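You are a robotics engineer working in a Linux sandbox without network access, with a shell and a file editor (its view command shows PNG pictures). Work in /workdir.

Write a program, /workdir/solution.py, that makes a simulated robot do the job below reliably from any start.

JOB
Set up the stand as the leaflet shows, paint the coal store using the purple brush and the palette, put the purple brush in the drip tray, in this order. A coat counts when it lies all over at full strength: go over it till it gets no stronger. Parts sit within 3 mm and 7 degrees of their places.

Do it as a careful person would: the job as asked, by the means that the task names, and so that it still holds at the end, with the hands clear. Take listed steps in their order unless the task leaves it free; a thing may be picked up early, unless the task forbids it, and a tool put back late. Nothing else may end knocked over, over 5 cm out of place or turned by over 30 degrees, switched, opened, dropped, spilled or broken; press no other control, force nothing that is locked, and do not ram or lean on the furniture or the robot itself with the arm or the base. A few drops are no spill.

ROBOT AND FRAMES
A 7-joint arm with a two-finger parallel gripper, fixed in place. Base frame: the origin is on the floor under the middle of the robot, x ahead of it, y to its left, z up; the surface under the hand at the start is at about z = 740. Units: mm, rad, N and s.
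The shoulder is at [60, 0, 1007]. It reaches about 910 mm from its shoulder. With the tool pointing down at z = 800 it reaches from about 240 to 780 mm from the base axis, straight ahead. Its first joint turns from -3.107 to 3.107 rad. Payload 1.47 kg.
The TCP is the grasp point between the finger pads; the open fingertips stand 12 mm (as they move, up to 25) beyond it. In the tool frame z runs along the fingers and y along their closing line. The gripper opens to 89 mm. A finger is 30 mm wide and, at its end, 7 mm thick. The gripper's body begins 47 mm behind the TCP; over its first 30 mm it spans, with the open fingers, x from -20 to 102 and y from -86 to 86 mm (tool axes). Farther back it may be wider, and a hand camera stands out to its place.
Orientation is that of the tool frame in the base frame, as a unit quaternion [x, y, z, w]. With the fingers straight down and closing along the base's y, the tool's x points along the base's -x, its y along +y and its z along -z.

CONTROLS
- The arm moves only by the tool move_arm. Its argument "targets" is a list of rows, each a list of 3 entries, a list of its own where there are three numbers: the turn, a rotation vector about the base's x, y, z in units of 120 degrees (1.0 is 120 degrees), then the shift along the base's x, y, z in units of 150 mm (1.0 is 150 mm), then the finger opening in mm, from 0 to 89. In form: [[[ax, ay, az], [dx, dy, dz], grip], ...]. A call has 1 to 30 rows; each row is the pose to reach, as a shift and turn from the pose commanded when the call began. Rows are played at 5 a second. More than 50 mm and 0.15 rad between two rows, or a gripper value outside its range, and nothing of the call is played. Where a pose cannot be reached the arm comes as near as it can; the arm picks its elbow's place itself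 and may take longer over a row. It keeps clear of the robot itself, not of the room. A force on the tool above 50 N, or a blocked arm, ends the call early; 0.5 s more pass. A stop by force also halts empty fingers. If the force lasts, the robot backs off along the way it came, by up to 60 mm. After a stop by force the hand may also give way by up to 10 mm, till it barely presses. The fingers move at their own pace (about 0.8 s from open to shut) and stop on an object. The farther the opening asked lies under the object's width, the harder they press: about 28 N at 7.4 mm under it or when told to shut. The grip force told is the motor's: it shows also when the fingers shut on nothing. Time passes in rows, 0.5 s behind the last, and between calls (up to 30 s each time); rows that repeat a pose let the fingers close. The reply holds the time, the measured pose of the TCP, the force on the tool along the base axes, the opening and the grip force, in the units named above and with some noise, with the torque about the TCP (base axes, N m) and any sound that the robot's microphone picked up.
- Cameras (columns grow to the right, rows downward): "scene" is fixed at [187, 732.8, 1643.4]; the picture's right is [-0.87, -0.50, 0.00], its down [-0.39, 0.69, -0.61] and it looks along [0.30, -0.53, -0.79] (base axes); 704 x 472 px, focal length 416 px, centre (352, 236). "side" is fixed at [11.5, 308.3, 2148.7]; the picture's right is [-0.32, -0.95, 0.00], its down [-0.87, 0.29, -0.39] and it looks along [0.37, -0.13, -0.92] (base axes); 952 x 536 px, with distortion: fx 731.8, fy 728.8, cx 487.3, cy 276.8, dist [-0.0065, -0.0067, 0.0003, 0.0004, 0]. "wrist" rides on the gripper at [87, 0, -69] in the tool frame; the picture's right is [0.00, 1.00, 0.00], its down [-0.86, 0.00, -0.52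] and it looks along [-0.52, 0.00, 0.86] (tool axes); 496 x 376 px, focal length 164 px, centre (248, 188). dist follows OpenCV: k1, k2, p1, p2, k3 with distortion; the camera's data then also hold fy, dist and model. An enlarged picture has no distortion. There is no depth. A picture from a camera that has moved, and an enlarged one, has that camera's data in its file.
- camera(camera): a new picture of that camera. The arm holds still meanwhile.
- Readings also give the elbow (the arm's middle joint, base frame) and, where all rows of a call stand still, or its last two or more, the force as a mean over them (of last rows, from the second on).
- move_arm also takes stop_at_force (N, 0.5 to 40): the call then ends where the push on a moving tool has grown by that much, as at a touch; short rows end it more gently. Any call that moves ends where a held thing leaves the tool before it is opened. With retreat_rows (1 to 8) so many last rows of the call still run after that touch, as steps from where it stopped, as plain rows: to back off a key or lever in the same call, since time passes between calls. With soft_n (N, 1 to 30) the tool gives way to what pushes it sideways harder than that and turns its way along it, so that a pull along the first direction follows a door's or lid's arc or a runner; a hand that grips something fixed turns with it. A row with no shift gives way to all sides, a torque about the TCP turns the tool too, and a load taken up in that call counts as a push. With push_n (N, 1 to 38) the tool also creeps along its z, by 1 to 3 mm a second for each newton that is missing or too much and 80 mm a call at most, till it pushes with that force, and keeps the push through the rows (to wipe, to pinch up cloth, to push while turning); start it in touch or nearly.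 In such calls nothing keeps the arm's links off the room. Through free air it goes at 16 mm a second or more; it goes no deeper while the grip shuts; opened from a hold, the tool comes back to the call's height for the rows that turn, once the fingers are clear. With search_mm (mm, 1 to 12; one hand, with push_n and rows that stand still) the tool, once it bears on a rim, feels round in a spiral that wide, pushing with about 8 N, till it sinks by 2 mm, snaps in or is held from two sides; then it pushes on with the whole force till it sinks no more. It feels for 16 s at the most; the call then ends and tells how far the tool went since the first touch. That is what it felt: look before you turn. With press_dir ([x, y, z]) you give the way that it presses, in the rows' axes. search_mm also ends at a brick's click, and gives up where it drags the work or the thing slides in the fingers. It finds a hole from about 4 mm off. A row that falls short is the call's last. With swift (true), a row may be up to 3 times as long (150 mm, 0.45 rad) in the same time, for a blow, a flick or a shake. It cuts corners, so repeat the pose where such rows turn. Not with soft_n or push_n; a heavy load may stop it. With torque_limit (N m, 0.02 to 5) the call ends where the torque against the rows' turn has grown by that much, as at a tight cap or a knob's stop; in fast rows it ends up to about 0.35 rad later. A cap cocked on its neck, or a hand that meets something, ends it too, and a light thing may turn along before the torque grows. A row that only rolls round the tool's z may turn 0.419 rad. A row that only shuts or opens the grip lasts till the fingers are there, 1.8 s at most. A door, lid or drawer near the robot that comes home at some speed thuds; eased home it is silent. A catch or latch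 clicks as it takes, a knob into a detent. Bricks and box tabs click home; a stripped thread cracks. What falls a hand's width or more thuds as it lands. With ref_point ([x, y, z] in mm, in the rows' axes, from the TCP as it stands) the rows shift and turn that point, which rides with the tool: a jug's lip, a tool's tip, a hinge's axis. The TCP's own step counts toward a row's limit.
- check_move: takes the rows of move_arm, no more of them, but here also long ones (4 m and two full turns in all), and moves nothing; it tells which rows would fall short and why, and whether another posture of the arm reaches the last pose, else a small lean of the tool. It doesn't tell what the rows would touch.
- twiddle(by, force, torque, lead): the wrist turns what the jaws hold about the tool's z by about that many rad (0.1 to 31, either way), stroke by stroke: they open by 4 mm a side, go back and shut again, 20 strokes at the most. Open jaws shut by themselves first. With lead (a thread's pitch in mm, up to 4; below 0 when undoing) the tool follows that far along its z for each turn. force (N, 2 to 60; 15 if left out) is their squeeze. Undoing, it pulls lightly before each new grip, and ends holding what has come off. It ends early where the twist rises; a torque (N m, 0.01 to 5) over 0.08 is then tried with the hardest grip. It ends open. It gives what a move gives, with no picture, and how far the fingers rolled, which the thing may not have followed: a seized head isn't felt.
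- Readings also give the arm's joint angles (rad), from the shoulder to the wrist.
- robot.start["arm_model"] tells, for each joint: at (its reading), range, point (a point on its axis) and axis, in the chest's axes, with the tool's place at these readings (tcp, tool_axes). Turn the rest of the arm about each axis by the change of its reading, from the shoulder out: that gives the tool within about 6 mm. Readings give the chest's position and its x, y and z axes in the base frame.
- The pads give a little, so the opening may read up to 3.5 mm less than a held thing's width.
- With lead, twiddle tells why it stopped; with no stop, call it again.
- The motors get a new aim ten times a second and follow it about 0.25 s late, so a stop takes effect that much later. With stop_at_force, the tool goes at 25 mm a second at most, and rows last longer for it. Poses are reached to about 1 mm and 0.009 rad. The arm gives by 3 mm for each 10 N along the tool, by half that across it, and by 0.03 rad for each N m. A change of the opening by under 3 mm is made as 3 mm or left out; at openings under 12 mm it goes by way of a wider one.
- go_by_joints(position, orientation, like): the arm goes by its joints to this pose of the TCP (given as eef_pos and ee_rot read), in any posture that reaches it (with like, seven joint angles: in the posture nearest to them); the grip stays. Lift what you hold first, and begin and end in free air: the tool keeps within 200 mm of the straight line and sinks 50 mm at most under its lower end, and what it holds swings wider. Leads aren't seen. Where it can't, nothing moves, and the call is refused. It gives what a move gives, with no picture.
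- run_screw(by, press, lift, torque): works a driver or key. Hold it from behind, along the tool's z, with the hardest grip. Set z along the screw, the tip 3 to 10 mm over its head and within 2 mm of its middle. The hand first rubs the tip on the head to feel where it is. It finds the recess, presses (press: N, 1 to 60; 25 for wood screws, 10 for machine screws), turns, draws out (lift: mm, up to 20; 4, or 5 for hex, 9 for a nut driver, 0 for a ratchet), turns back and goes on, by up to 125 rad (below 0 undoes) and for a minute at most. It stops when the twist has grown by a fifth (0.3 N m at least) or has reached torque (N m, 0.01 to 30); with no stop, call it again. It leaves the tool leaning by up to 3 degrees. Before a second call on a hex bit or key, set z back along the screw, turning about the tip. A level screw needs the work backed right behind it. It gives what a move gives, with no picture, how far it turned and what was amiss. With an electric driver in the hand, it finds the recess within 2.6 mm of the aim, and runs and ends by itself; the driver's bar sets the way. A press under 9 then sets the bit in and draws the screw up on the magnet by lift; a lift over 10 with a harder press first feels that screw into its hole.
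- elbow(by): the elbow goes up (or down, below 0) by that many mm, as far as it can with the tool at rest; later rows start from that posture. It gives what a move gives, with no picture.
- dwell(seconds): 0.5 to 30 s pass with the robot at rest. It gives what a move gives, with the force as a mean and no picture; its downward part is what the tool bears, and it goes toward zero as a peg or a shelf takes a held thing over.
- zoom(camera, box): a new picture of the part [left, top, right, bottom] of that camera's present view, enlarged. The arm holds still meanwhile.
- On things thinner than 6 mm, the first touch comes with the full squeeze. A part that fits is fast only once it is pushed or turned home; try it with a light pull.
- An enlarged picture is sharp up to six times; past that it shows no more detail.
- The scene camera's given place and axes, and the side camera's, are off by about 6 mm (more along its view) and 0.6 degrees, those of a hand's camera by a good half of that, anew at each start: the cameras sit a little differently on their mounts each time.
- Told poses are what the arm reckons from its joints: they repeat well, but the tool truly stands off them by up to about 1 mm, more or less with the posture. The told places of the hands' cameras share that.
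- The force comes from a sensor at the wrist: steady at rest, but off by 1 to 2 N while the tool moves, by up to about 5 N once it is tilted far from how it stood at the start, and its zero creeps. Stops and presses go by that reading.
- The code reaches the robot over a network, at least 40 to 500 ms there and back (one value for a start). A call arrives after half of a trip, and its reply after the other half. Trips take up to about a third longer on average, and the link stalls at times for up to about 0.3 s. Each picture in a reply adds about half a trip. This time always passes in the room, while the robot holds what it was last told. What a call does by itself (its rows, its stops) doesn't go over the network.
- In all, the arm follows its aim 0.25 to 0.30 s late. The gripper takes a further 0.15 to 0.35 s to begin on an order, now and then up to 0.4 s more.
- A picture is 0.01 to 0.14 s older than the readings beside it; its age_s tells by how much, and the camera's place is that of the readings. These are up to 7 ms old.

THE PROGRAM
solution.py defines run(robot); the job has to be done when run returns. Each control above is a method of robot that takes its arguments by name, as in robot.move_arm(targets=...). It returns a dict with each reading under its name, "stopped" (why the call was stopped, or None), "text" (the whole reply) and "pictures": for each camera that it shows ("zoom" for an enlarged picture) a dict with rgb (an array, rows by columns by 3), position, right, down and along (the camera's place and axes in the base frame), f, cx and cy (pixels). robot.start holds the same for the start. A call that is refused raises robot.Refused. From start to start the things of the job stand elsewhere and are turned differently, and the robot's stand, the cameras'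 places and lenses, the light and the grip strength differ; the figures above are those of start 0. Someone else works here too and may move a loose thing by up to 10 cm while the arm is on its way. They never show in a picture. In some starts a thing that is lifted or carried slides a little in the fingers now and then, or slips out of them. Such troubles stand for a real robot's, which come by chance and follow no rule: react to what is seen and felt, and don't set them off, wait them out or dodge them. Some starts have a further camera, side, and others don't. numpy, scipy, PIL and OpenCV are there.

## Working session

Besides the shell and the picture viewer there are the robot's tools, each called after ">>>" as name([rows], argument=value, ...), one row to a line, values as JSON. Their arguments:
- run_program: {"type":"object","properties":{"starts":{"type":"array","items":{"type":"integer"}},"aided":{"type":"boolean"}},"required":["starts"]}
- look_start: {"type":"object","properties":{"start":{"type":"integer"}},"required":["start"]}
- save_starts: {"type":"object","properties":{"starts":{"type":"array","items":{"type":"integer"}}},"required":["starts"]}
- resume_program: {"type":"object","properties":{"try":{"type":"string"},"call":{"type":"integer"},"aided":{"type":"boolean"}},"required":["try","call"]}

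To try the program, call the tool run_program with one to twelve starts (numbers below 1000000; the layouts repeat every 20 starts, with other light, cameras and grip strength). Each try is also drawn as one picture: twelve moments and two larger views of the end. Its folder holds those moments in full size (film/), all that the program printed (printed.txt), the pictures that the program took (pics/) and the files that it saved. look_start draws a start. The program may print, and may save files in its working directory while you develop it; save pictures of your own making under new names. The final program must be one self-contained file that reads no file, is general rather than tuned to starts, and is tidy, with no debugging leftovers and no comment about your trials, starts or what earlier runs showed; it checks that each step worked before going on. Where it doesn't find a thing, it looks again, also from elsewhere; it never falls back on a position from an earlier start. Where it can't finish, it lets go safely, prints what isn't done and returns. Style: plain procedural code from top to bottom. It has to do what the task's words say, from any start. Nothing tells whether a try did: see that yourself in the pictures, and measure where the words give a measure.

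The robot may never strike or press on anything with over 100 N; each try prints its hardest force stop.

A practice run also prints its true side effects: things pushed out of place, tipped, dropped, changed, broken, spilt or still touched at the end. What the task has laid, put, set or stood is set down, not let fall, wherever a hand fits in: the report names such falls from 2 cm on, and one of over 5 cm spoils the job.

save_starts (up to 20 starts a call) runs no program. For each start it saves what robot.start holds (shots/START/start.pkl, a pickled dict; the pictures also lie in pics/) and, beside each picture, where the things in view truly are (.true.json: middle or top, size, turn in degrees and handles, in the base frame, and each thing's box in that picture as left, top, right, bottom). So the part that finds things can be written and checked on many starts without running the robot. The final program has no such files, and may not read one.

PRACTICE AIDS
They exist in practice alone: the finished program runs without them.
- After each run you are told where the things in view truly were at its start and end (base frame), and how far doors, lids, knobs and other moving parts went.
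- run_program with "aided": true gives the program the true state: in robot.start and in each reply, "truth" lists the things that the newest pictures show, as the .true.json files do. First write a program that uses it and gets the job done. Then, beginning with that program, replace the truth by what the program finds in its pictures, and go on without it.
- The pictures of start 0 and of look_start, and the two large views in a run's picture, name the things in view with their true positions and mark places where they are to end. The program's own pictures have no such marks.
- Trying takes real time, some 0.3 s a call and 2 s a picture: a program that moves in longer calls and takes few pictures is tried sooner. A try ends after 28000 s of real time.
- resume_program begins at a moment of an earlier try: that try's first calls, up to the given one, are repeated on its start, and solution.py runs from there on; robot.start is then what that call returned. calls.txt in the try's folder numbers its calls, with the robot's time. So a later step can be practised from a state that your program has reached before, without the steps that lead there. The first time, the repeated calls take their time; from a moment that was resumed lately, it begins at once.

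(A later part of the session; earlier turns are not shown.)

View /workdir/tmp_m.png

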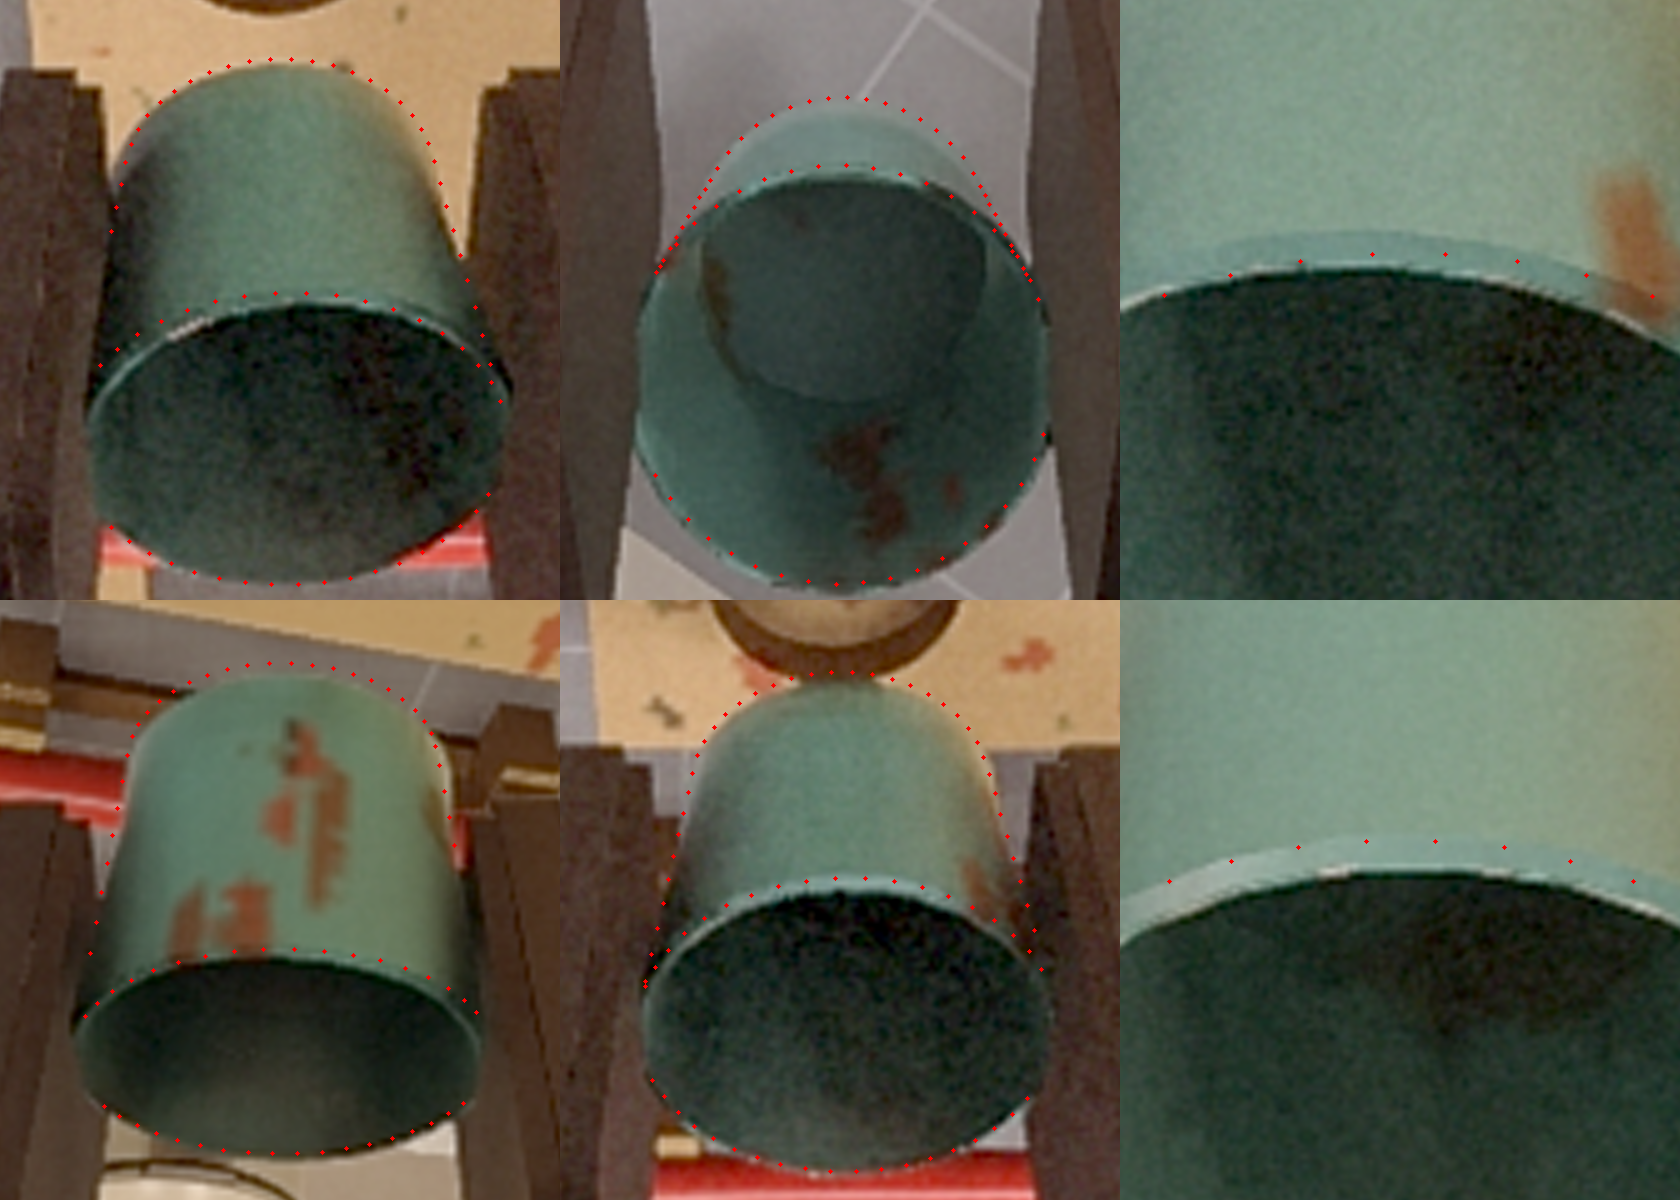

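```bash
cd /workdir && ls && wc -l dev/p*.py dev/hook.py solution.py && cat build.sh && cat dev/p1_base.py
```

```text
build.sh
dev
dev_bak1
dev_bak2
dev_bak3
lg.sh
mont.py
pics
resume.txt
runs
shots
solution.py
start0
sv
tmp_m.png
tmp_map.png
   416 dev/p1_base.py
   104 dev/p2_stand.py
   301 dev/p3_parts.py
   143 dev/p4_room.py
   373 dev/p5_hands.py
   156 dev/p6_paint.py
   100 dev/p7_run.py
    85 dev/hook.py
  1678 solution.py
  3356 total
cd /workdir; cat dev/p1_base.py dev/p2_stand.py dev/p3_parts.py dev/p4_room.py dev/p5_hands.py $(ls dev/p6_*.py 2>/dev/null) ${1:-dev/p7_run.py} dev/hook.py > solution.py; python3 -c "import ast;ast.parse(open('/workdir/solution.py').read())"
"""Set up the painting stand, paint the coal store's taped gable, lay the brush in the drip tray.

Poses are 4x4 matrices; lengths are in mm and angles in degrees (joint angles in rad).
The stand's frame has its origin on the table under the stand's middle, with x to the
right and y to the back as the leaflet draws it.
"""
from functools import lru_cache
from itertools import product
from types import SimpleNamespace

import cv2
import numpy as np
from scipy.optimize import least_squares
from scipy.spatial import ConvexHull
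from scipy.spatial.transform import Rotation

S = SimpleNamespace()  # what is known about the robot and the room


class Trouble(Exception):
    """A step did not work."""


# ---------------------------------------------------------------- geometry

inv = np.linalg.inv
norm = np.linalg.norm


def pose(x=0, y=0, z=0, rx=0, ry=0, rz=0):
    """A shift and a turn, the turn given as a rotation vector."""
    T = np.eye(4)
    T[:3, :3] = Rotation.from_rotvec([rx, ry, rz], degrees=True).as_matrix()
    T[:3, 3] = x, y, z
    return T


def apply(T, points):
    return np.asarray(points, float) @ np.swapaxes(T[..., :3, :3], -1, -2) + T[..., None, :3, 3] \
        if T.ndim > 2 else np.asarray(points, float) @ T[:3, :3].T + T[:3, 3]


def turn_of(T):
    return Rotation.from_matrix(T[..., :3, :3]).as_rotvec(degrees=True)


def bearing(v):
    return np.degrees(np.arctan2(v[1], v[0]))


def raised(T, dz):
    return pose(z=dz) @ T


def hand(heading, tilt=0):
    """Fingers down, the camera's side towards heading, then leaning that way by tilt."""
    return pose(rz=heading) @ pose(ry=-tilt) @ pose(rx=180)


def ring(r, z, x=0, y=0, n=48):
    a = np.arange(n) * 2 * np.pi / n
    return np.c_[x + r * np.cos(a), y + r * np.sin(a), np.full(n, z)]


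def oblong(w, d, z, x=0, y=0):
    return np.array([[x + i * w / 2, y + j * d / 2, z] for i, j in ((-1, -1), (1, -1), (1, 1), (-1, 1))])


def block(w, d, z0, z1, x=0, y=0):
    return np.vstack([oblong(w, d, z0, x, y), oblong(w, d, z1, x, y)])


def bevelled(w, d, z0, z1, below, above):
    return np.vstack([oblong(w - 2 * below, d - 2 * below, z0), block(w, d, z0 + below, z1 - above),
                      oblong(w - 2 * above, d - 2 * above, z1)])


def turned(*profile, n=48):
    return np.vstack([ring(r, z, n=n) for r, z in profile])


def make_shape(solids, marks=(), step=2.5):
    """Convex solids, with closed lines marked on their tops, as points along their edges.

    An edge row holds: point, direction, the two faces' normals, 0 smooth / 1 sharp / 2 mark.
    """
    planes, edges = [], []
    for corners in solids:
        hull = ConvexHull(corners)
        planes.append(np.unique(hull.equations.round(4), axis=0))
        for i, others in enumerate(hull.neighbors):
            for k, j in enumerate(others):
                n1, n2 = hull.equations[[i, j], :3]
                if i < j and n1 @ n2 < 0.9999:
                    edges.append((*corners[np.delete(hull.simplices[i], k)], n1, n2, n1 @ n2 < 0.78))
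    for line in marks:
        edges += [(a, b, (0, 0, 1), (0, 0, 1), 2) for a, b in zip(line, np.roll(line, -1, 0))]
    rows = []
    for a, b, n1, n2, kind in edges:
        n = max(1, round(norm(b - a) / step))
        rows += [np.r_[a + (b - a) * (i + 0.5) / n, (b - a) / norm(b - a), n1, n2, kind] for i in range(n)]
    return SimpleNamespace(solids=solids, corners=np.vstack(solids), planes=planes, edges=np.array(rows))


# ---------------------------------------------------------------- the things' shapes

TABLE_Z = 740
STAND_TOP = 22
STAND = make_shape(
    [block(304, 156, 0, STAND_TOP)],
    [ring(r, STAND_TOP, x, y, n) for r, x, y, n in (
        (17.4, -90, 50, 32), (17.4, -30, 50, 32), (17.4, 30, 50, 32), (17.4, 90, 50, 32),
        (13.4, -126, -10, 28), (13.4, -126, -56, 28), (22.4, -62, -32, 40), (17.3, 0, -44, 32),
        (4.7, 130, 8, 16), (4.7, 130, -48, 16))]
    + [oblong(21.2, 33.2, STAND_TOP, -134, 50), oblong(43.1, 53.1, STAND_TOP, 62, -32)], step=4)
POT = make_shape([turned((15.7, 0), (17, 1.3), (17, 45.5), (13, 54)), turned((13, 54), (13, 69), (12, 70))])
CUP = make_shape([turned((12.5, 0), (14.5, 26))])
BEAKER = make_shape([turned((20.7, 0), (22, 1.3), (22, 48))], [ring(19, 48)])
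SPONGE = make_shape([bevelled(20, 32, 0, 30, 1.5, 1.5)])
HANDLE = make_shape([turned((15.5, 0), (17, 1.5), (17, 45), (16, 48)), bevelled(12, 12, 48, 57, 0, 1.5)], step=1.5)
PALETTE = make_shape([bevelled(42, 52, 0, 16, 1.3, 0)], [ring(12.9, 18)])
CRADLE = make_shape([block(53.6, 68, 0, 14)], [oblong(47.2, 61.4, 14), oblong(13, 13, 10)])
STORE = make_shape([block(46.2, 60, 0, 7), block(43.4, 59, 7, 49.3), np.vstack([oblong(49.5, 60, 49.3), oblong(0.2, 60, 67.3)])])
TAPE = np.linspace([-10, -30, 5], [10, -30, 5], 9)  # points on the store's tape
GABLE = np.vstack([TAPE, [[-22, -30, 47], [22, -30, 47], [0, -31, 66]]])
TRAY = make_shape([block(180, 50, 0, 4), *[block(180, 4, 4, 12, y=y) for y in (-23, 23)], *[block(4, 50, 4, 12, x) for x in (-88, 88)]])
TRAY.edges = make_shape([block(180, 50, 10, 12)], step=4).edges  # only its rim's outside shows clearly
SHEET = pose(z=5, rx=60)
LEAFLET = make_shape([apply(SHEET, block(420, 297, -3, 0, y=148.5))],
                     [apply(SHEET, oblong(w, d, 0, x, y)) for w, d, x, y in ((402, 131, 0, 72.5), (201, 131, 0, 72.5), (83, 42.5, 151, 63.7))], step=6)
BRUSH = make_shape([turned((3.2, 0), (4.2, 1.3), (4.4, 30), (4.9, 70), (4.25, 112.2), n=32), turned((4.25, 112.2), (3.4, 136), n=32),
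                    turned((3.3, 136), (3.45, 139), (2.3, 145), (0.4, 150), n=16)], step=2.5)


# ---------------------------------------------------------------- the arm

def read(reply):
    S.reply = reply
    S.tool = pose(*reply["eef_pos"], *Rotation.from_quat(reply["ee_rot"]).as_rotvec(degrees=True))
    S.joints = np.array(reply["joint angles"])
    S.width = reply["width"]
    return reply


def learn_arm(start):
    model = start["arm_model"]
    axes, origin = np.array(start["chest axes"]).T, np.array(start["chest position"])
    S.axes = np.array(model["axis"]) @ axes.T
    S.axes /= norm(S.axes, axis=1, keepdims=True)
    S.pivots = np.array(model["point"]) @ axes.T + origin
    S.rest_joints, S.limits = np.array(model["at"]), np.array(model["range"])
    turn = Rotation.from_matrix(axes @ np.array(model["tool_axes"]).T).as_rotvec(degrees=True)
    S.rest_tool = pose(*axes @ model["tcp"] + origin, *turn)


def forward(q):
    """Tool poses, joint axes and joint places for rows of joint angles."""
    T = np.tile(np.eye(4), (len(q), 1, 1))
    axes, pivots = [], []
    for j in range(7):
        axes.append(T[:, :3, :3] @ S.axes[j])
        pivots.append(T[:, :3, :3] @ S.pivots[j] + T[:, :3, 3])
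        T[:, :3, :3] = T[:, :3, :3] @ Rotation.from_rotvec(np.outer(q[:, j] - S.rest_joints[j], S.axes[j])).as_matrix()
        T[:, :3, 3] = pivots[-1] - T[:, :3, :3] @ S.pivots[j]
    return T @ S.rest_tool, np.stack(axes, 1), np.stack(pivots, 1)


def inverse(goals, near=None):
    """Elbow-up joint angles for tool poses, and whether each is reached with room to spare."""
    goals = np.reshape(goals, (-1, 4, 4))
    if near is None:
        q = np.tile([0, 0.2, 0, 2.1, 0, 0.85, 0], (len(goals), 1))
        q[:, 0] = bearing_from_shoulder(goals[:, :3, 3].T) * np.pi / 180
        D = inv(forward(q)[0]) @ goals
        q[:, 6] = np.arctan2(D[:, 1, 0] - D[:, 0, 1], D[:, 0, 0] + D[:, 1, 1])
    else:
        q = np.broadcast_to(near, (len(goals), 7))
    low, high = np.maximum(S.limits[:, 0] + 0.2, [-3, -3, -3, 0.5, -2.4, 0.12, -3]), S.limits[:, 1] - [.1, .1, .1, .08, .65, .1, .2]
    for i in range(24):
        T, axes, pivots = forward(q)
        error = np.c_[(goals - T)[:, :3, 3] / 300, np.radians(turn_of(goals @ inv(T)))]
        J = np.concatenate([np.cross(axes, T[:, None, :3, 3] - pivots) / 300, axes], 2)
        wish = -q * [0, 0, 0.4, 0, 0.03, 0, 0] * (i < 18)
        rest = error - np.einsum("nj,njk->nk", wish, J)
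        step = wish + (J @ np.linalg.solve(J.swapaxes(1, 2) @ J + 1e-3 * np.eye(6), rest[..., None]))[..., 0]
        q = np.clip(q + step / np.maximum(1, abs(step).max(1, keepdims=True) / 0.4), low, high)
    return q, norm(error, axis=1) < 0.003


def bearing_from_shoulder(p):
    return bearing([p[0] - S.pivots[0, 0], p[1] - S.pivots[0, 1]])


def play(rows, **options):
    """Play rows of (turn, shift) with the present finger opening."""
    targets = [[(np.asarray(turn) / 120).tolist(), (np.asarray(shift) / 150).tolist(), float(S.grip)]
               for turn, shift in rows]
    stopped = read(S.robot.move_arm(targets=targets, **options))["stopped"]
    if S.held is not None and "left the tool" in (stopped or ""):
        name, S.held = S.held.name, None
        raise Trouble(f"the {name} slipped out of the fingers")
    return stopped


def move(goal, step=30, **options):
    """Go straight to a pose; return why the move was stopped, if it was."""
    shift, turn = (goal - S.tool)[:3, 3], turn_of(goal @ inv(S.tool))
    if norm(turn) < 0.5:
        turn = 0 * turn
    n = int(np.clip(np.ceil(max(norm(shift) / step, norm(turn) / 6)), 1, 29))
    return play([(turn * min(i, n) / n, shift * min(i, n) / n) for i in range(1, n + 2)], **options)


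def fingers(opening):
    S.grip = np.clip(opening, 0, 89)
    play([(np.zeros(3), np.zeros(3))] * 3)


def swing(goal, q):
    """Go to a pose by the joints."""
    try:
        stopped = read(S.robot.go_by_joints(position=goal[:3, 3].tolist(), like=q.tolist(),
                                            orientation=Rotation.from_matrix(goal[:3, :3]).as_quat().tolist()))["stopped"]
    except S.robot.Refused as refusal:
        raise Trouble(f"the arm cannot go there ({refusal})")
    read(S.robot.dwell(seconds=0.5))
    if stopped:
        raise Trouble(stopped)


def tip_reach(opening):
    """How far the fingertips stand beyond the TCP: the fingers swing on 55 mm links."""
    return np.sqrt(55 ** 2 - (opening / 2 - 9) ** 2) - 30


def gripper_solids(opening):
    """The fingers and the gripper's body in the tool's frame."""
    profile = (0, 0), (7, 0), (12.5, -18), (18, -42), (32, -64), (0, -64)
    return [np.array([[x, side * (opening / 2 + y), tip_reach(opening) + z] for y, z in profile for x in (-15.5, 15.5)])
            for side in (-1, 1)] + [block(42, max(100, opening + 84), -150, -46)]


# ---------------------------------------------------------------- pictures

NOMINAL_CAMERA = pose(86.6, 0, -69.3) @ pose(ry=-31.08) @ pose(rz=90)


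def picture(raw, mount=None):
    """A picture with its camera's pose; mount is given for the camera on the hand."""
    frame = np.eye(4)
    frame[:3] = np.c_[raw["right"], raw["down"], raw["along"], raw["position"]]
    pic = SimpleNamespace(rgb=raw["rgb"], f=raw["f"], centre=np.array([raw["cx"], raw["cy"]]) - 0.5,
                          frame=frame, blockers=[])
    if mount is not None:
        pic.tool = frame @ inv(NOMINAL_CAMERA)
        pic.tool[:3, 3] = S.tool[:3, 3]
        pic.frame = pic.tool @ mount
        pic.blockers = [ConvexHull(apply(pic.tool, solid)).equations for solid in gripper_solids(S.width)]
    return pic


def zoom(u, v, times):
    w, h = 248 / times, 188 / times
    u, v = float(np.clip(u, w, 496 - w)), float(np.clip(v, h, 376 - h))
    return picture(S.robot.zoom(camera="wrist", box=[u - w, v - h, u + w, v + h])["pictures"]["zoom"], S.mount)


def photo(points, margin=10):
    """The largest picture from the hand, up to 2.5 pixels a mm, that shows these points with a margin around them."""
    local = apply(inv(S.tool @ S.mount), np.reshape(points, (-1, 3)))
    local = np.vstack([local + [margin, margin, 0], local - [margin, margin, 0]])
    uv = np.clip(164 * local[:, :2] / np.maximum(local[:, 2:], 10) + [248, 188], 0, [496, 376])
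    times = np.clip(min(*[496, 376] / (np.ptp(uv, axis=0) + 1), 2.5 * local[:, 2].mean() / 164), 1, 6)
    return zoom(*(uv.min(0) + uv.max(0)) / 2, times)


def project(pic, points):
    local = (points - pic.frame[:3, 3]) @ pic.frame[:3, :3]
    return pic.f * local[..., :2] / np.maximum(local[..., 2:], 1e-3) + pic.centre


def sample(image, uv):
    uv = np.clip(uv, -9, 9999).astype(np.float32)
    return cv2.remap(image, uv[..., 0], uv[..., 1], cv2.INTER_LINEAR)


def in_view(pic, uv, border=3):
    return ((uv > border) & (uv < np.array(pic.rgb.shape[1::-1]) - 1 - border)).all(-1)


def hidden(points, eye, solids, grow):
    """Which points have one of the convex solids, grown by so much, between them and the eye."""
    result = np.zeros(len(points), bool)
    for planes in solids:
        a = points @ planes[:, :3].T + planes[:, 3] - grow
        b = eye @ planes[:, :3].T + planes[:, 3] - grow
        t = a / (a - b + 1e-9)
        enter, leave = np.where(a > 0, np.where(b > 0, 9, t), 0), np.where((a <= 0) & (b > 0), t, 1)
        result |= enter.max(1) < leave.min(1)
    return result


def placed_planes(shape, T):
    return [planes @ inv(T) for planes in shape.planes]


def seen_edges(shape, T, pic, blockers=()):
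    """The edge points that a picture should show, their pixels and the edges' normals there."""
    eye = apply(inv(T), pic.frame[:3, 3])
    E = shape.edges
    faces = [((eye - E[:, :3]) * E[:, k:k + 3]).sum(1) > 0 for k in (6, 9)]
    E = E[np.where(E[:, 12] > 0, faces[0] | faces[1], faces[0] != faces[1])]
    E = E[(E[:, 12] == 2) | ~hidden(E[:, :3], eye, shape.planes, -0.15)]
    points = apply(T, E[:, :3])
    uv = project(pic, points)
    along = project(pic, apply(T, E[:, :3] + E[:, 3:6])) - uv
    keep = in_view(pic, uv) & ~hidden(points, pic.frame[:3, 3], [*pic.blockers, *blockers], 1.0)
    along = along[keep] / (norm(along[keep], axis=1, keepdims=True) + 1e-9)
    return points[keep], uv[keep], along[:, ::-1] * [-1, 1]


def edge_field(rgb, blur):
    """Edge direction (as the doubled angle), of length near 1 on a clear edge and 0 elsewhere."""
    image = cv2.GaussianBlur(rgb.astype(np.float32), (0, 0), 0.8)
    gx, gy = cv2.Scharr(image, -1, 1, 0) / 32, cv2.Scharr(image, -1, 0, 1) / 32
    xx, yy, xy = (gx * gx).sum(2), (gy * gy).sum(2), (gx * gy).sum(2)
    field = np.dstack([xx - yy, 2 * xy]) / (xx + yy + 12)[..., None]
    return cv2.GaussianBlur(field, (0, 0), blur) if blur else field


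def doubled(normals):
    return np.c_[normals[:, 0] ** 2 - normals[:, 1] ** 2, 2 * normals[:, 0] * normals[:, 1]]


def edge_offsets(pic, uv, normals, reach):
    """How far along each normal the strongest edge lies, in pixels, and a weight for it."""
    steps = np.arange(-reach - 1, reach + 1.1, 0.5)
    line = uv[:, None] + steps[:, None] * normals[:, None]
    light = cv2.GaussianBlur((pic.rgb.astype(np.float32) / 255) ** 2.2, (0, 0), 0.7)
    profile = sum(sample(light, line + k * normals[:, None, ::-1] * [1, -1]) for k in (-1.5, 0, 1.5)) / 3
    slope = norm(profile[:, 2:] - profile[:, :-2], axis=2) * 116 / (profile.mean((1, 2))[:, None] + 0.003) ** 0.55
    k, i = slope[:, 1:-1].argmax(1) + 1, np.arange(len(uv))
    a, b, c = slope[i, k - 1], slope[i, k], slope[i, k + 1]
    offsets = steps[k + 1] + np.clip(0.25 * (a - c) / np.minimum(a - 2 * b + c, -1e-6), -0.25, 0.25)
    return offsets, np.clip((b - 1.5) / 4, 0, 1) * (b >= a) * (b >= c) * in_view(pic, uv, reach + 2)


def fit(shape, T, pics, spread, about=None, blockers=(), search=True):
    """Lay a shape's edges on the pictures' edges.

    The pose may change by about spread (three shifts, three turns) in the frame about.
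    Returns the pose and the share of the edges that are really there.
    """
    about = T if about is None else about
    basis = np.diag(spread)[np.flatnonzero(spread)].astype(float)
    local = inv(about) @ T

    def posed(x):
        return about @ pose(*x @ basis) @ local

    def views(x):
        for pic in pics:
            points, uv, normals = seen_edges(shape, posed(x), pic, blockers)
            if len(points) > 5:
                nudges = [posed(x + 0.01 * e) @ inv(posed(x)) for e in np.eye(len(x))]
                yield pic, uv, normals, np.stack([(project(pic, apply(N, points)) - uv) / 0.01 for N in nudges])

    x = np.zeros(len(basis))
    if search:
        rng = np.random.default_rng(0)
        tries = rng.uniform(-1, 1, (3000, len(x)))
        data = [(edge_field(pic.rgb, 1.5), uv[::k], doubled(normals[::k]), J[:, ::k])
                for pic, uv, normals, J in views(x) for k in [len(uv) // 130 + 1]]
        for jitter in (0.1, 0.04, 0.015, 0):
            score = sum(np.einsum("tnk,nk->t", sample(field, uv + np.tensordot(tries, J, 1)), directions)
                        for field, uv, directions, J in data) / max(1, sum(len(d[1]) for d in data))
            best = tries[np.argsort(0.015 * (tries ** 2).sum(1) - score)[:25]]
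            tries = np.vstack([best, np.repeat(best, 30, 0) + rng.normal(0, jitter, (750, len(x)))])
        x = best[0]
    for reach in (4, 3, 2, 2):
        data = [(*edge_offsets(pic, uv, normals, reach), np.einsum("dnk,nk->nd", J, normals))
                for pic, uv, normals, J in views(x)]
        if not data:
            return T, 0.0
        offsets, weights, J = map(np.concatenate, zip(*data))
        dx = np.zeros(len(x))
        for _ in range(5):
            w = weights / (1 + ((offsets - J @ dx) / (0.3 * reach)) ** 2)
            dx = np.linalg.solve(J.T * w @ J + 6 * np.eye(len(x)), J.T * w @ offsets - 6 * x)
        x = x + dx
    return posed(x), float(np.mean(weights * (abs(offsets - J @ dx) < 1.2)))


def plan_view(pic, frame, xs, ys, z):
    """A picture as seen from straight above at height z of a frame, and where it is valid."""
    if not hasattr(pic, "clear"):
        pic.clear = np.zeros(pic.rgb.shape[:2], np.uint8)
        pic.clear[3:-3, 3:-3] = 1
        if pic.blockers:
            v, u = np.mgrid[:pic.rgb.shape[0]:4, :pic.rgb.shape[1]:4]
            rays = np.c_[(np.c_[u.ravel(), v.ravel()] - pic.centre) / pic.f, np.ones(u.size)]
            free = ~hidden(apply(pic.frame, 400 * rays), pic.frame[:3, 3], pic.blockers, 3)
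            pic.clear &= cv2.resize(free.reshape(u.shape).astype(np.uint8), pic.clear.shape[::-1])
    grid = (inv(pic.frame) @ frame @ pose(xs[0], ys[0], z))[:3, [0, 1, 3]] * [xs[1] - xs[0], ys[1] - ys[0], 1]
    lens = np.array([[pic.f, 0, pic.centre[0]], [0, pic.f, pic.centre[1]], [0, 0, 1]])
    image, clear = (cv2.warpPerspective(a, lens @ grid, (len(xs), len(ys)), flags=cv2.INTER_LINEAR | cv2.WARP_INVERSE_MAP)
                    for a in (pic.rgb, pic.clear))
    ahead = np.add.outer(grid[2, 1] * np.arange(len(ys)), grid[2, 0] * np.arange(len(xs))) > -grid[2, 2]
    return image, (cv2.erode(clear, np.ones((5, 5))) > 0) & ahead


def log_colour(rgb):
    """Brightness, redness and blueness, as logarithms."""
    r, g, b = np.moveaxis(np.log(np.asarray(rgb, np.float32) + 4), -1, 0)
    return np.stack([(r + g + b) / 3, r - g, b - g], -1)
```

```bash
cd /workdir && cat dev/p2_stand.py dev/p3_parts.py
```

```text
# ---------------------------------------------------------------- finding the stand

def overhead(target, height, sideways=0, tilts=(10, 20, 30, 40, 0)):
    """A reachable pose and posture with the hand's camera over a point, or as near as it gets."""
    heading = bearing_from_shoulder(target)
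    out = pose(rz=heading)[:3, 0]
    goals = []
    for back, tilt in product((0, -40, 40, -80, 80, 130, 180, 240, 300), tilts):
        T = pose(rz=heading) @ pose(ry=-tilt) @ hand(sideways)
        T[:3, 3] = target + [0, 0, height] - back * out - (T @ NOMINAL_CAMERA)[:3, 3]
        goals.append(T)
    q, ok = inverse(goals)
    if not ok.any():
        raise Trouble("no pose to look from")
    return goals[ok.argmax()], q[ok.argmax()]


def stand_guesses(pics):
    """Places where something of the stand's colour and size lies, the likeliest first."""
    xs = np.arange(-1000, 1000, 5.0)
    guesses = []
    for pic in pics:
        image, valid = plan_view(pic, pose(z=TABLE_Z), xs, xs, STAND_TOP)
        colour = log_colour(image)
        colour -= np.median(colour[valid], axis=0)
        wood = (valid & (colour[..., 2] < -0.16) & (colour[..., 1] > -0.03) & (colour[..., 0] > -0.3)).astype(np.float32)
        for yaw in range(0, 180, 5):
            kernel = np.zeros((81, 81), np.float32)
            for w, d, value in ((350, 200, -1.0), (304, 156, 1.0)):
                cv2.fillConvexPoly(kernel, np.int32(apply(pose(rz=yaw), oblong(w, d, 0))[:, :2] / 5 + 40.5), value)
            _, score, _, (i, j) = cv2.minMaxLoc(cv2.filter2D(wood, -1, kernel) / (kernel > 0).sum())
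            guesses.append((score, xs[i], xs[j], yaw))
    distinct = []
    for score, x, y, yaw in sorted(guesses, reverse=True):
        if score > 0.25 and all(norm(T[:2, 3] - [x, y]) > 80 for T in distinct):
            distinct.append(pose(x, y, TABLE_Z, rz=yaw))
    return distinct[:3]


def find_stand():
    pics = [picture(raw, S.mount if name == "wrist" else None) for name, raw in S.robot.start["pictures"].items()]
    for heading in (None, 0, 50, -50, 100, -100):
        if heading is not None:
            swing(*overhead(apply(pose(rz=heading), [550, 0, TABLE_Z]), 460))
            pics = [zoom(248, 188, 1)]
        for guess in stand_guesses(pics):
            swing(*overhead(guess[:3, 3], 420))
            pic = photo(apply(guess, STAND.solids[0]), 70)
            guess = min(stand_guesses([pic]) or [guess], key=lambda T: norm((T - guess)[:3, 3]))
            fits = [fit(STAND, guess @ pose(rz=yaw), [pic], (18, 18, 4, 0, 0, 7)) for yaw in (0, 180)]
            S.stand, share = max(fits, key=lambda found: found[1])
            note("stand", [round(f[1], 2) for f in fits], S.stand[:3, 3], bearing(S.stand[:, 0]))
            if share > 0.6:
                return
    raise Trouble("the stand was not found")


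def calibrate():
    """Find how the camera really sits on the hand, from views of the stand all round."""
    pics, poses = [], []
    for sideways, tilt, x in ((-140, 10, 0), (-70, -20, 60), (0, 25, 0), (70, -20, -60), (140, 10, 0)):
        goal, q = overhead(apply(S.stand, [x, -70, 0]), 330, sideways, (tilt, tilt + 10, tilt + 20, tilt + 30))
        swing(goal, q)
        pic = photo(apply(S.stand, STAND.solids[0]), 15)
        T, share = fit(STAND, S.stand, [pic], (12, 12, 6, 0, 0, 2))
        note("calibration view", share, T[:3, 3])
        if share > 0.5:
            pics.append(pic)
            poses.append(T)
    if len(pics) < 3:
        raise Trouble("the stand cannot be seen well enough")
    for reach in (3, 2):
        marks = []
        for pic, T in zip(pics, poses):
            points, uv, normals = seen_edges(STAND, T, pic)
            offsets, weights = edge_offsets(pic, uv, normals, reach)
            marks.append((apply(inv(T), points), uv + offsets[:, None] * normals, normals * weights[:, None]))

        def misfit(x):
            stand = S.stand @ pose(*x[6:9], rz=x[9])
            rows = [[(stand[2, 3] - TABLE_Z) * 2]]
            for pic, (points, uv, normals) in zip(pics, marks):
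                pic.frame = pic.tool @ S.mount @ pose(*x[:6])
                rows.append(((project(pic, apply(stand, points)) - uv) * normals).sum(1))
            return np.concatenate(rows)

        x = least_squares(misfit, np.zeros(10), loss="soft_l1", f_scale=0.4).x
        note("calibration", x, np.median(abs(misfit(x))))
        misfit(x)
        S.mount, S.stand = S.mount @ pose(*x[:6]), S.stand @ pose(*x[6:9], rz=x[9])
        poses = [S.stand] * len(pics)
    note("mount", S.mount[:3, 3], turn_of(inv(NOMINAL_CAMERA) @ S.mount), "stand", S.stand[:3, 3], bearing(S.stand[:, 0]))
    return pics


def survey(spots):
    """Pictures of the table from high over several spots of the stand's frame."""
    pics = []
    for x, y in spots:
        swing(*overhead(apply(S.stand, [x, y, 0]), 420))
        pics += [zoom(u, v, 2.1) for u in (140, 356) for v in (60, 200)]
    return pics


# ---------------------------------------------------------------- finding the parts

UPRIGHT = np.eye(4)
RACK_Z = 16  # of a brush on its rack
XS, YS = np.arange(-480, 560, 1.5), np.arange(-290, 300, 1.5)  # the part of the table that is searched
TILTS = (0, 15, -15, 30, -30, 45, -45, 56, 66, -56, 120, 135, -135)


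def resting(shape, rx=0, ry=0):
    """A shape turned so and lying on the plane z = 0, its middle over the origin."""
    T = pose(rx=rx, ry=ry) @ pose(z=-shape.corners[:, 2].max() / 2)
    return raised(T, -apply(T, shape.corners)[:, 2].min())


def part(name, shape, level, probe, colour, place=None, period=0, grips=(), grip_z=0, sinks=0,
         falls=(), flank=None, tilts=TILTS):
    """A loose thing.

    level: the height of its outline; probe, colour: points on its top and their colour against the
    stand's wood; place: where its foot belongs in the stand's frame; period: the turn after which it
    looks the same (0 if round); grips: (heading, width) pairs; sinks: how deep its socket is;
    falls: the turns about x and y after which it may lie, showing the colour flank;
    tilts: how the hand may lean against it.
    """
    radius, height = shape.corners[:, :2].max(0).min() / 2, shape.corners[:, 2].max()
    return SimpleNamespace(**locals(), T=None, home=None, done=False, dropped=False, doubted=False,
                           rests=[UPRIGHT] * (shape is not BRUSH) + [resting(shape, *turn) for turn in falls],
                           core=np.vstack([ring(radius, z, n=6) for z in np.array([0.1, 0.15, 0.4, 0.65, 0.7, 0.8, 0.9]) * min(height, 118)]))


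def all_round(width):
    return [(heading, width) for heading in range(0, 360, 15)]


def four_ways(w, d):
    return [(0, d), (180, d), (90, w), (270, w)]


def brush(name, colour, place, grip_z, headings, tilts):
    return part(name, BRUSH, 0, ring(2, 20), colour, place, 0, [(heading, 9.5) for heading in headings], grip_z, 18, [(0, 90)], None, tilts)


def list_things():
    """The parts, in the leaflet's steps, and the other things of the job."""
    side, end, over = (0, 90), (90, 0), (0, 180)
    pots = [part(f"{name} pot", POT, 69, ring(7, 70), colour, (x, 50, 8), 0, all_round(34), 42, 14, [side, over])
            for name, x, colour in (("brown", -90, (-0.91, 0.34, 0.09)), ("red", -30, (-0.52, 0.66, -0.02)),
                                    ("cream", 30, (0.27, -0.14, 0.15)), ("grey", 90, (-0.16, -0.18, 0.37)))]
    sponge = part("sponge", SPONGE, 29, ring(6, 30), (-0.26, -0.48, -0.62), (-134, 50, 14), 180, four_ways(20, 32), 20, 8, [side, end])
    cups = [part("thimble cup", CUP, 26, ring(13, 24), (-0.75, -0.69, 0.31), (-126, y, 14), 0, all_round(29), 20, 8,
                 [(0, 85), over], (-0.2, -0.67, 0.36)) for y in (-10, -56)]
    S.palette = part("palette", PALETTE, 16, ring(9, 18), (-0.55, 0.66, -0.29), (62, -32, 16), 180, four_ways(42, 52), 10, 6,
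                     [side, end, over], (-0.55, 0.2, 0.05))
    beaker = part("beaker", BEAKER, 48, ring(20.5, 48), (0.2, -0.19, 0.34), (-62, -32, 12), 0, all_round(44), 38, 10, [side, over])
    handle = part("handle", HANDLE, 46, ring(12, 48), (-0.13, 0.05, 0.01), (0, -44, 5), 90, all_round(34), 40, 17, [side], (-0.2, 0.08, -0.1))
    cradle = part("cradle", CRADLE, 14, ring(17, 10), (-0.78, -0.07, 0.32), (0, -44, 53), 180, four_ways(54, 68), 7, 9, [side, end, over])
    S.store = part("coal store", STORE, 50, ring(12, 58), (-0.75, -0.16, 0.43), (0, -44, 63), 360, four_ways(49, 60), 45, 4,
                   [(0, 88), end, (0, 144)], (-1.4, 0.35, 0.05))
    brushes = [brush("red brush", (-0.55, 1.15, 0.15), (130, y, 4), 74, (0, 12, -12, 168, 180, 192), (-40, -48, -56, 58, 66, 90))
               for y in (8, -48)]
    S.steps = [pots, [sponge, *cups, S.palette, beaker, handle], [cradle], [S.store], brushes]
    S.parts = sum(S.steps, [])
    S.brush = brush("purple brush", (-0.28, 0.4, 1.1), None, 58, (0, 12, -12), (105, 110, 115, 90))
    S.tray = part("drip tray", TRAY, 12, ring(12, 4), (0.37, -0.19, 0.33), period=180)
    S.things = [*S.parts, S.brush, S.tray]


def stands(T):
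    return T[2, 2] > 0.8


def looks(item, T):
    """Points of a part that rests as at T, and the colours that may be seen at them from above."""
    if stands(T):
        return apply(T, item.probe), item.colour
    return apply(T, item.core), np.linspace(item.flank or item.colour, item.colour, 4)[:3]


def colour_at(pics, points, blockers=()):
    """The colour of some points in the pictures that show them, leaving out glare."""
    seen = []
    for pic in pics:
        uv = project(pic, points)
        keep = in_view(pic, uv) & ~hidden(points, pic.frame[:3, 3], [*pic.blockers, *blockers], 1)
        seen.append(log_colour(sample(pic.rgb, uv[None])[0, keep]))
    seen = np.vstack(seen)
    return np.median(seen[seen[:, 0] <= np.quantile(seen[:, 0], 0.6)], axis=0) if len(seen) else np.full(3, 9.0)


def colour_gap(seen, expected):
    weights = np.float32([0.4, 1, 1])
    return np.min([norm((seen - np.float32(S.wood + colour)) * weights, axis=-1) / (0.6 + norm(colour * weights))
                   for colour in np.unique(np.atleast_2d(expected), axis=0)], axis=0)


def layer(pics, xs, ys, z):
    """The edges and the colours that the pictures agree on at one height."""
    field, colour, count = (np.zeros((len(ys), len(xs), k), np.float32) for k in (2, 3, 1))
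    for pic in pics:
        image, valid = plan_view(pic, S.stand, xs, ys, z)
        x, y, w, h = cv2.boundingRect(valid.astype(np.uint8))
        if w:
            box = np.s_[y:y + h, x:x + w]
            field[box] += edge_field(image[box], 0.7) * valid[box][..., None]
            colour[box] += image[box] * valid[box][..., None]
            count[box] += valid[box][..., None]
    return field / (count + 0.5), log_colour(colour / np.maximum(count, 1))


def standing_guesses(item, pics, count=3, xs=XS, ys=YS):
    """The poses on the table where a thing's outline and colour fit the pictures best."""
    field, colour = layer(pics, xs, ys, item.level)
    step, edges = xs[1] - xs[0], item.shape.edges
    edges = edges[(abs(edges[:, 2] - item.level) < 2.5) & (abs(edges[:, 5]) < np.where(edges[:, 12] > 0, 0.6, 0.03))]
    half = int(norm(edges[:, :2], axis=1).max() / step) + 2

    def spread_over(image, points, weights):
        kernel = np.zeros((2 * half + 1,) * 2, np.float32)
        np.add.at(kernel, tuple(np.rint(points[:, 1::-1] / step + half).astype(int).T), weights / len(points))
        return cv2.filter2D(np.ascontiguousarray(image), -1, kernel, borderType=cv2.BORDER_CONSTANT)

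    yaws = range(-20, 21) if item.shape is LEAFLET else range(0, 180, 3) if item.period > 90 else [0]
    scores = np.array([sum(spread_over(field[..., k], apply(pose(rz=yaw), edges[:, :3]), doubled(apply(pose(rz=yaw + 90), edges[:, 3:6]))[:, k])
                           for k in (0, 1)) for yaw in yaws])
    score = scores.max(0) - np.maximum(colour_gap(spread_over(colour, item.probe, 1), item.colour) - 0.08, 0)
    for _ in range(count):
        _, best, _, (i, j) = cv2.minMaxLoc(score)
        if best > 0.1:
            yield S.stand @ pose(xs[i], ys[j], rz=yaws[scores[:, j, i].argmax()])
        cv2.circle(score, (i, j), int(20 / step), -1, -1)


def fallen_guesses(item, pics):
    """The poses, in any rest and at any height, that fit best where the table has changed since the first look,
    each with how far its score lags behind the best."""
    levels = np.arange(0, 100, 5)
    field, colour = map(np.array, zip(*[layer(pics, XS, YS, z) for z in levels]))
    change = colour - [layer(S.first_look, XS, YS, z)[1] for z in levels]
    change = np.minimum(norm(change - np.median(change[2], axis=(0, 1)), axis=-1) / 0.25, 1)
    field = field.reshape(-1, 2)

    def cells(points):
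        return np.rint(points / [XS[1] - XS[0], YS[1] - YS[0], 5]).astype(int) @ [1, len(XS), len(XS) * len(YS)]

    found = []
    for rest in item.rests:
        E = item.shape.edges
        up = E[:, 6:9] @ rest[2, :3] > 0.01, E[:, 9:12] @ rest[2, :3] > 0.01
        E = E[np.where(E[:, 12] > 0, up[0] | up[1], up[0] != up[1]) & (abs(E[:, 3:6] @ rest[2, :3]) < 0.7)]
        E = E[apply(rest, E[:, :3])[:, 2] > middle(item, rest)[2] - 3]
        E = E[::len(E) // 60 + 1]
        merit = (0.5 * change - np.clip(colour_gap(colour, looks(item, rest)[1]) - 0.1, 0, 0.5)).ravel()
        for support in (0, 11, STAND_TOP):
            z = middle(item, rest)[2] + support
            j, i = np.nonzero(cv2.blur(change[round(z / 5)], (9, 9)) > 0.5)
            i, j = i[(i + j) % 2 == 0], j[(i + j) % 2 == 0]
            spots = (j * len(XS) + i)[:, None]
            for yaw in range(0, 360, round(350 / item.height) if item.period or abs(rest[2, 2]) < 0.9 else 360)[:len(spots)]:
                T = pose(z=support, rz=yaw) @ rest
                across = apply(pose(rz=90), E[:, 3:6] @ T[:3, :3].T)[:, :2]
                directions = doubled(across / norm(across, axis=1, keepdims=True)).astype(np.float32)
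                score = np.einsum("pnk,nk->p", field.take(spots + cells(apply(T, E[:, :3])), 0, mode="clip"), directions) / len(E)
                score += merit.take(spots + cells(looks(item, T)[0]), mode="clip").mean(1)
                for _ in range(3):
                    k = score.argmax()
                    found.append((score[k], S.stand @ pose(XS[i[k]], YS[j[k]]) @ T))
                    score[np.hypot(i - i[k], j - j[k]) < 20] = -1
    guesses, ends = [], [[0, 0, 0], [0, 0, item.height]]
    for score, T in sorted(found, key=lambda entry: -entry[0]):
        if len(guesses) < 10 and all(abs(apply(T - U, ends)).max() > 9 for _, U in guesses) and is_free(item, T):
            guesses.append((score, T))
    return [(score - guesses[0][0], T) for score, T in guesses]


def best_views(pics, shape, T, count=4):
    """The pictures that show the most of a shape, and show it largest."""
    worth = [len(seen_edges(shape, T, pic)[0]) * (pic.f / norm((pic.frame - T)[:3, 3])) ** 0.5 for pic in pics]
    return [pics[i] for i in np.argsort(worth)[::-1][:count] if worth[i] > 0]


def others(item):
    return [other for other in S.things if other is not item and other.T is not None]


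def middle(item, T):
    return apply(T, [0, 0, item.height / 2])


def blockers_of(item, near):
    """The solids that may hide something near a point."""
    return [planes for other in others(item) if norm(middle(other, other.T)[:2] - near[:2]) < 150
            for planes in placed_planes(other.shape, other.T)] + placed_planes(STAND, raised(S.stand, -1))


def fit_part(item, T, *arguments, **options):
    """Fit a part near T. The handle's round body says nothing about its square peg, so that is tried at every turn."""
    yaws = range(-45, 45, 15) if item.shape is HANDLE and stands(T) else [0]
    return max((fit(item.shape, T @ pose(rz=yaw), *arguments, **options) for yaw in yaws), key=lambda found: found[1])


def refit(item, T, pics, dropped, reach):
    """Fit a part that rests near T. One that was dropped may lean on something."""
    pics, blockers = best_views(pics, item.shape, T), blockers_of(item, T[:3, 3])
    if abs(T[2, 2]) < 0.9:
        about, spread = pose(*middle(item, T), rz=bearing(T[:, 2])), [3 * reach, reach, 0.7, 0, 0.5, reach * 100 / item.height]
    else:
        about, spread = T, [reach, reach, 0.7, 0, 0, 8 if item.shape is HANDLE else 1.5 * reach * (item.period > 0)]
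    level = fit_part(item, T, pics, spread, about, blockers)
    if not dropped:
        return level
    spread[2:5] = 1.5 * reach, 3 * reach * (item.period > 90 or about is T), 3 * reach
    askew = fit(item.shape, level[0], pics, spread, pose(*middle(item, level[0]), rz=bearing(about[:, 0])), blockers)
    return askew if askew[1] > level[1] + 0.06 else level


def likeness(item, T, pics, dropped, reach=4):
    """A part fitted near T, and how well edges and colour agree that it is there."""
    T, share = refit(item, T, pics, dropped, reach)
    probe, expected = looks(item, T)
    return T, share - 1.5 * max(0, colour_gap(colour_at(pics, probe, blockers_of(item, T[:3, 3])), expected) - 0.12)


def is_free(item, T):
    """Whether no other thing is known to be at this place."""
    points = apply(T, item.core)
    return not any(((points @ planes[:, :3].T + planes[:, 3]).max(1) < 2).mean() > 0.1
                   for other in others(item) for planes in placed_planes(other.shape, other.T))


def racked_guesses(item, pics):
    """A brush on its rack is a bar of its handle's colour, with the bright ferrule and the tan bristles beyond one end."""
    colour = layer(pics, XS, YS, RACK_Z - 2)[1]

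    def along(T, z0, z1):
        points = apply(T, np.linspace([0, 0, z0], [0, 0, z1]))
        return sample(colour, (points[None, :, :2] - [XS[0], YS[0]]) / (XS[1] - XS[0]))[0].mean(0)

    count, labels = cv2.connectedComponents((colour_gap(colour, item.colour) < 0.25).astype(np.uint8))
    for label in range(1, count):
        j, i = np.nonzero(labels == label)
        (x, y), size, angle = cv2.minAreaRect(np.c_[XS[i], YS[j]].astype(np.float32))
        if 90 < max(size) < 125 and min(size) < 16:
            ways = [pose(x, y, RACK_Z, rz=angle + 90 * (size[1] > size[0]) + flip) @ pose(-55.7, ry=90) for flip in (0, 180)]
            yield S.stand @ max(ways, key=lambda T: along(T, 116, 132) @ [1, 0, 1] - along(T, 138, 145)[2])


def at_home(item, T):
    return norm((T - item.home)[:3, 3]) < 15


def edges_in_sight(item, T, pics):
    blockers = blockers_of(item, T[:3, 3])
    return max((len(seen_edges(item.shape, T, pic, blockers)[0]) for pic in best_views(pics, item.shape, T)), default=0)


def pick_guess(item, pics, guesses, dropped, least=0.42):
    """Of the guesses that fit, the one that explains the most edges: that evidence, its pose, and dropped."""
    best = 0, None, False
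    for bonus, guess in guesses:
        if is_free(item, guess):
            T, score = likeness(item, guess, pics, dropped)
            evidence = (score + bonus - 0.2) * edges_in_sight(item, T, pics)
            note("  candidate", item.name, dropped, score, apply(inv(S.stand), middle(item, T)), np.degrees(np.arccos(T[2, 2].clip(-1, 1))).round(), evidence, bonus)
            if score > least and evidence > best[0]:
                best = evidence, T, dropped
    return best


def locate(item, pics):
    """Look for a thing in the pictures, as things are laid out and, after the first look, also as it may have fallen."""
    if item.shape is BRUSH:
        guesses = [(0.5, T) for T in racked_guesses(item, pics) if item.home is None or at_home(item, T)]
        best = pick_guess(item, pics, guesses, False, 0.2)
        item.home = best[1] if item.home is None else item.home
    else:
        best = pick_guess(item, pics, [(0.08, T) for T in standing_guesses(item, pics)], False)
    if pics is not S.first_look and item is not S.tray:
        places = [(0, S.stand @ pose(*twin.place)) for twin in S.parts if twin.shape is item.shape]
        best = max(best, pick_guess(item, pics, fallen_guesses(item, pics) + places, True), key=lambda found: found[0])
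    _, item.T, item.dropped = best


def located(item):
    if item.T is None:
        raise Trouble(f"the {item.name} was not found")
    return item


def find_leaflet(pics):
    board = part("leaflet", LEAFLET, 5, ring(10, 16, y=20), (0.35, -0.17, 0.3))
    for spots in ([], [(-120, 130), (120, 130)]):
        pics = pics + survey(spots)
        for T in standing_guesses(board, pics, 40, np.arange(-400, 400, 1.5), np.arange(80, 300, 1.5)):
            views = best_views(pics, LEAFLET, T, 6)
            fits = [fit(LEAFLET, T @ pose(x, y), views, (20, 7, 0, 0, 0, 3)) for x, y in product((-15, 15), (-5, 5, 15))]
            S.leaflet, share = max(fits, key=lambda found: found[1])
            note("leaflet", share, [round(f[1], 2) for f in fits])
            if share > 0.5:
                return
    raise Trouble("the leaflet was not found")
```

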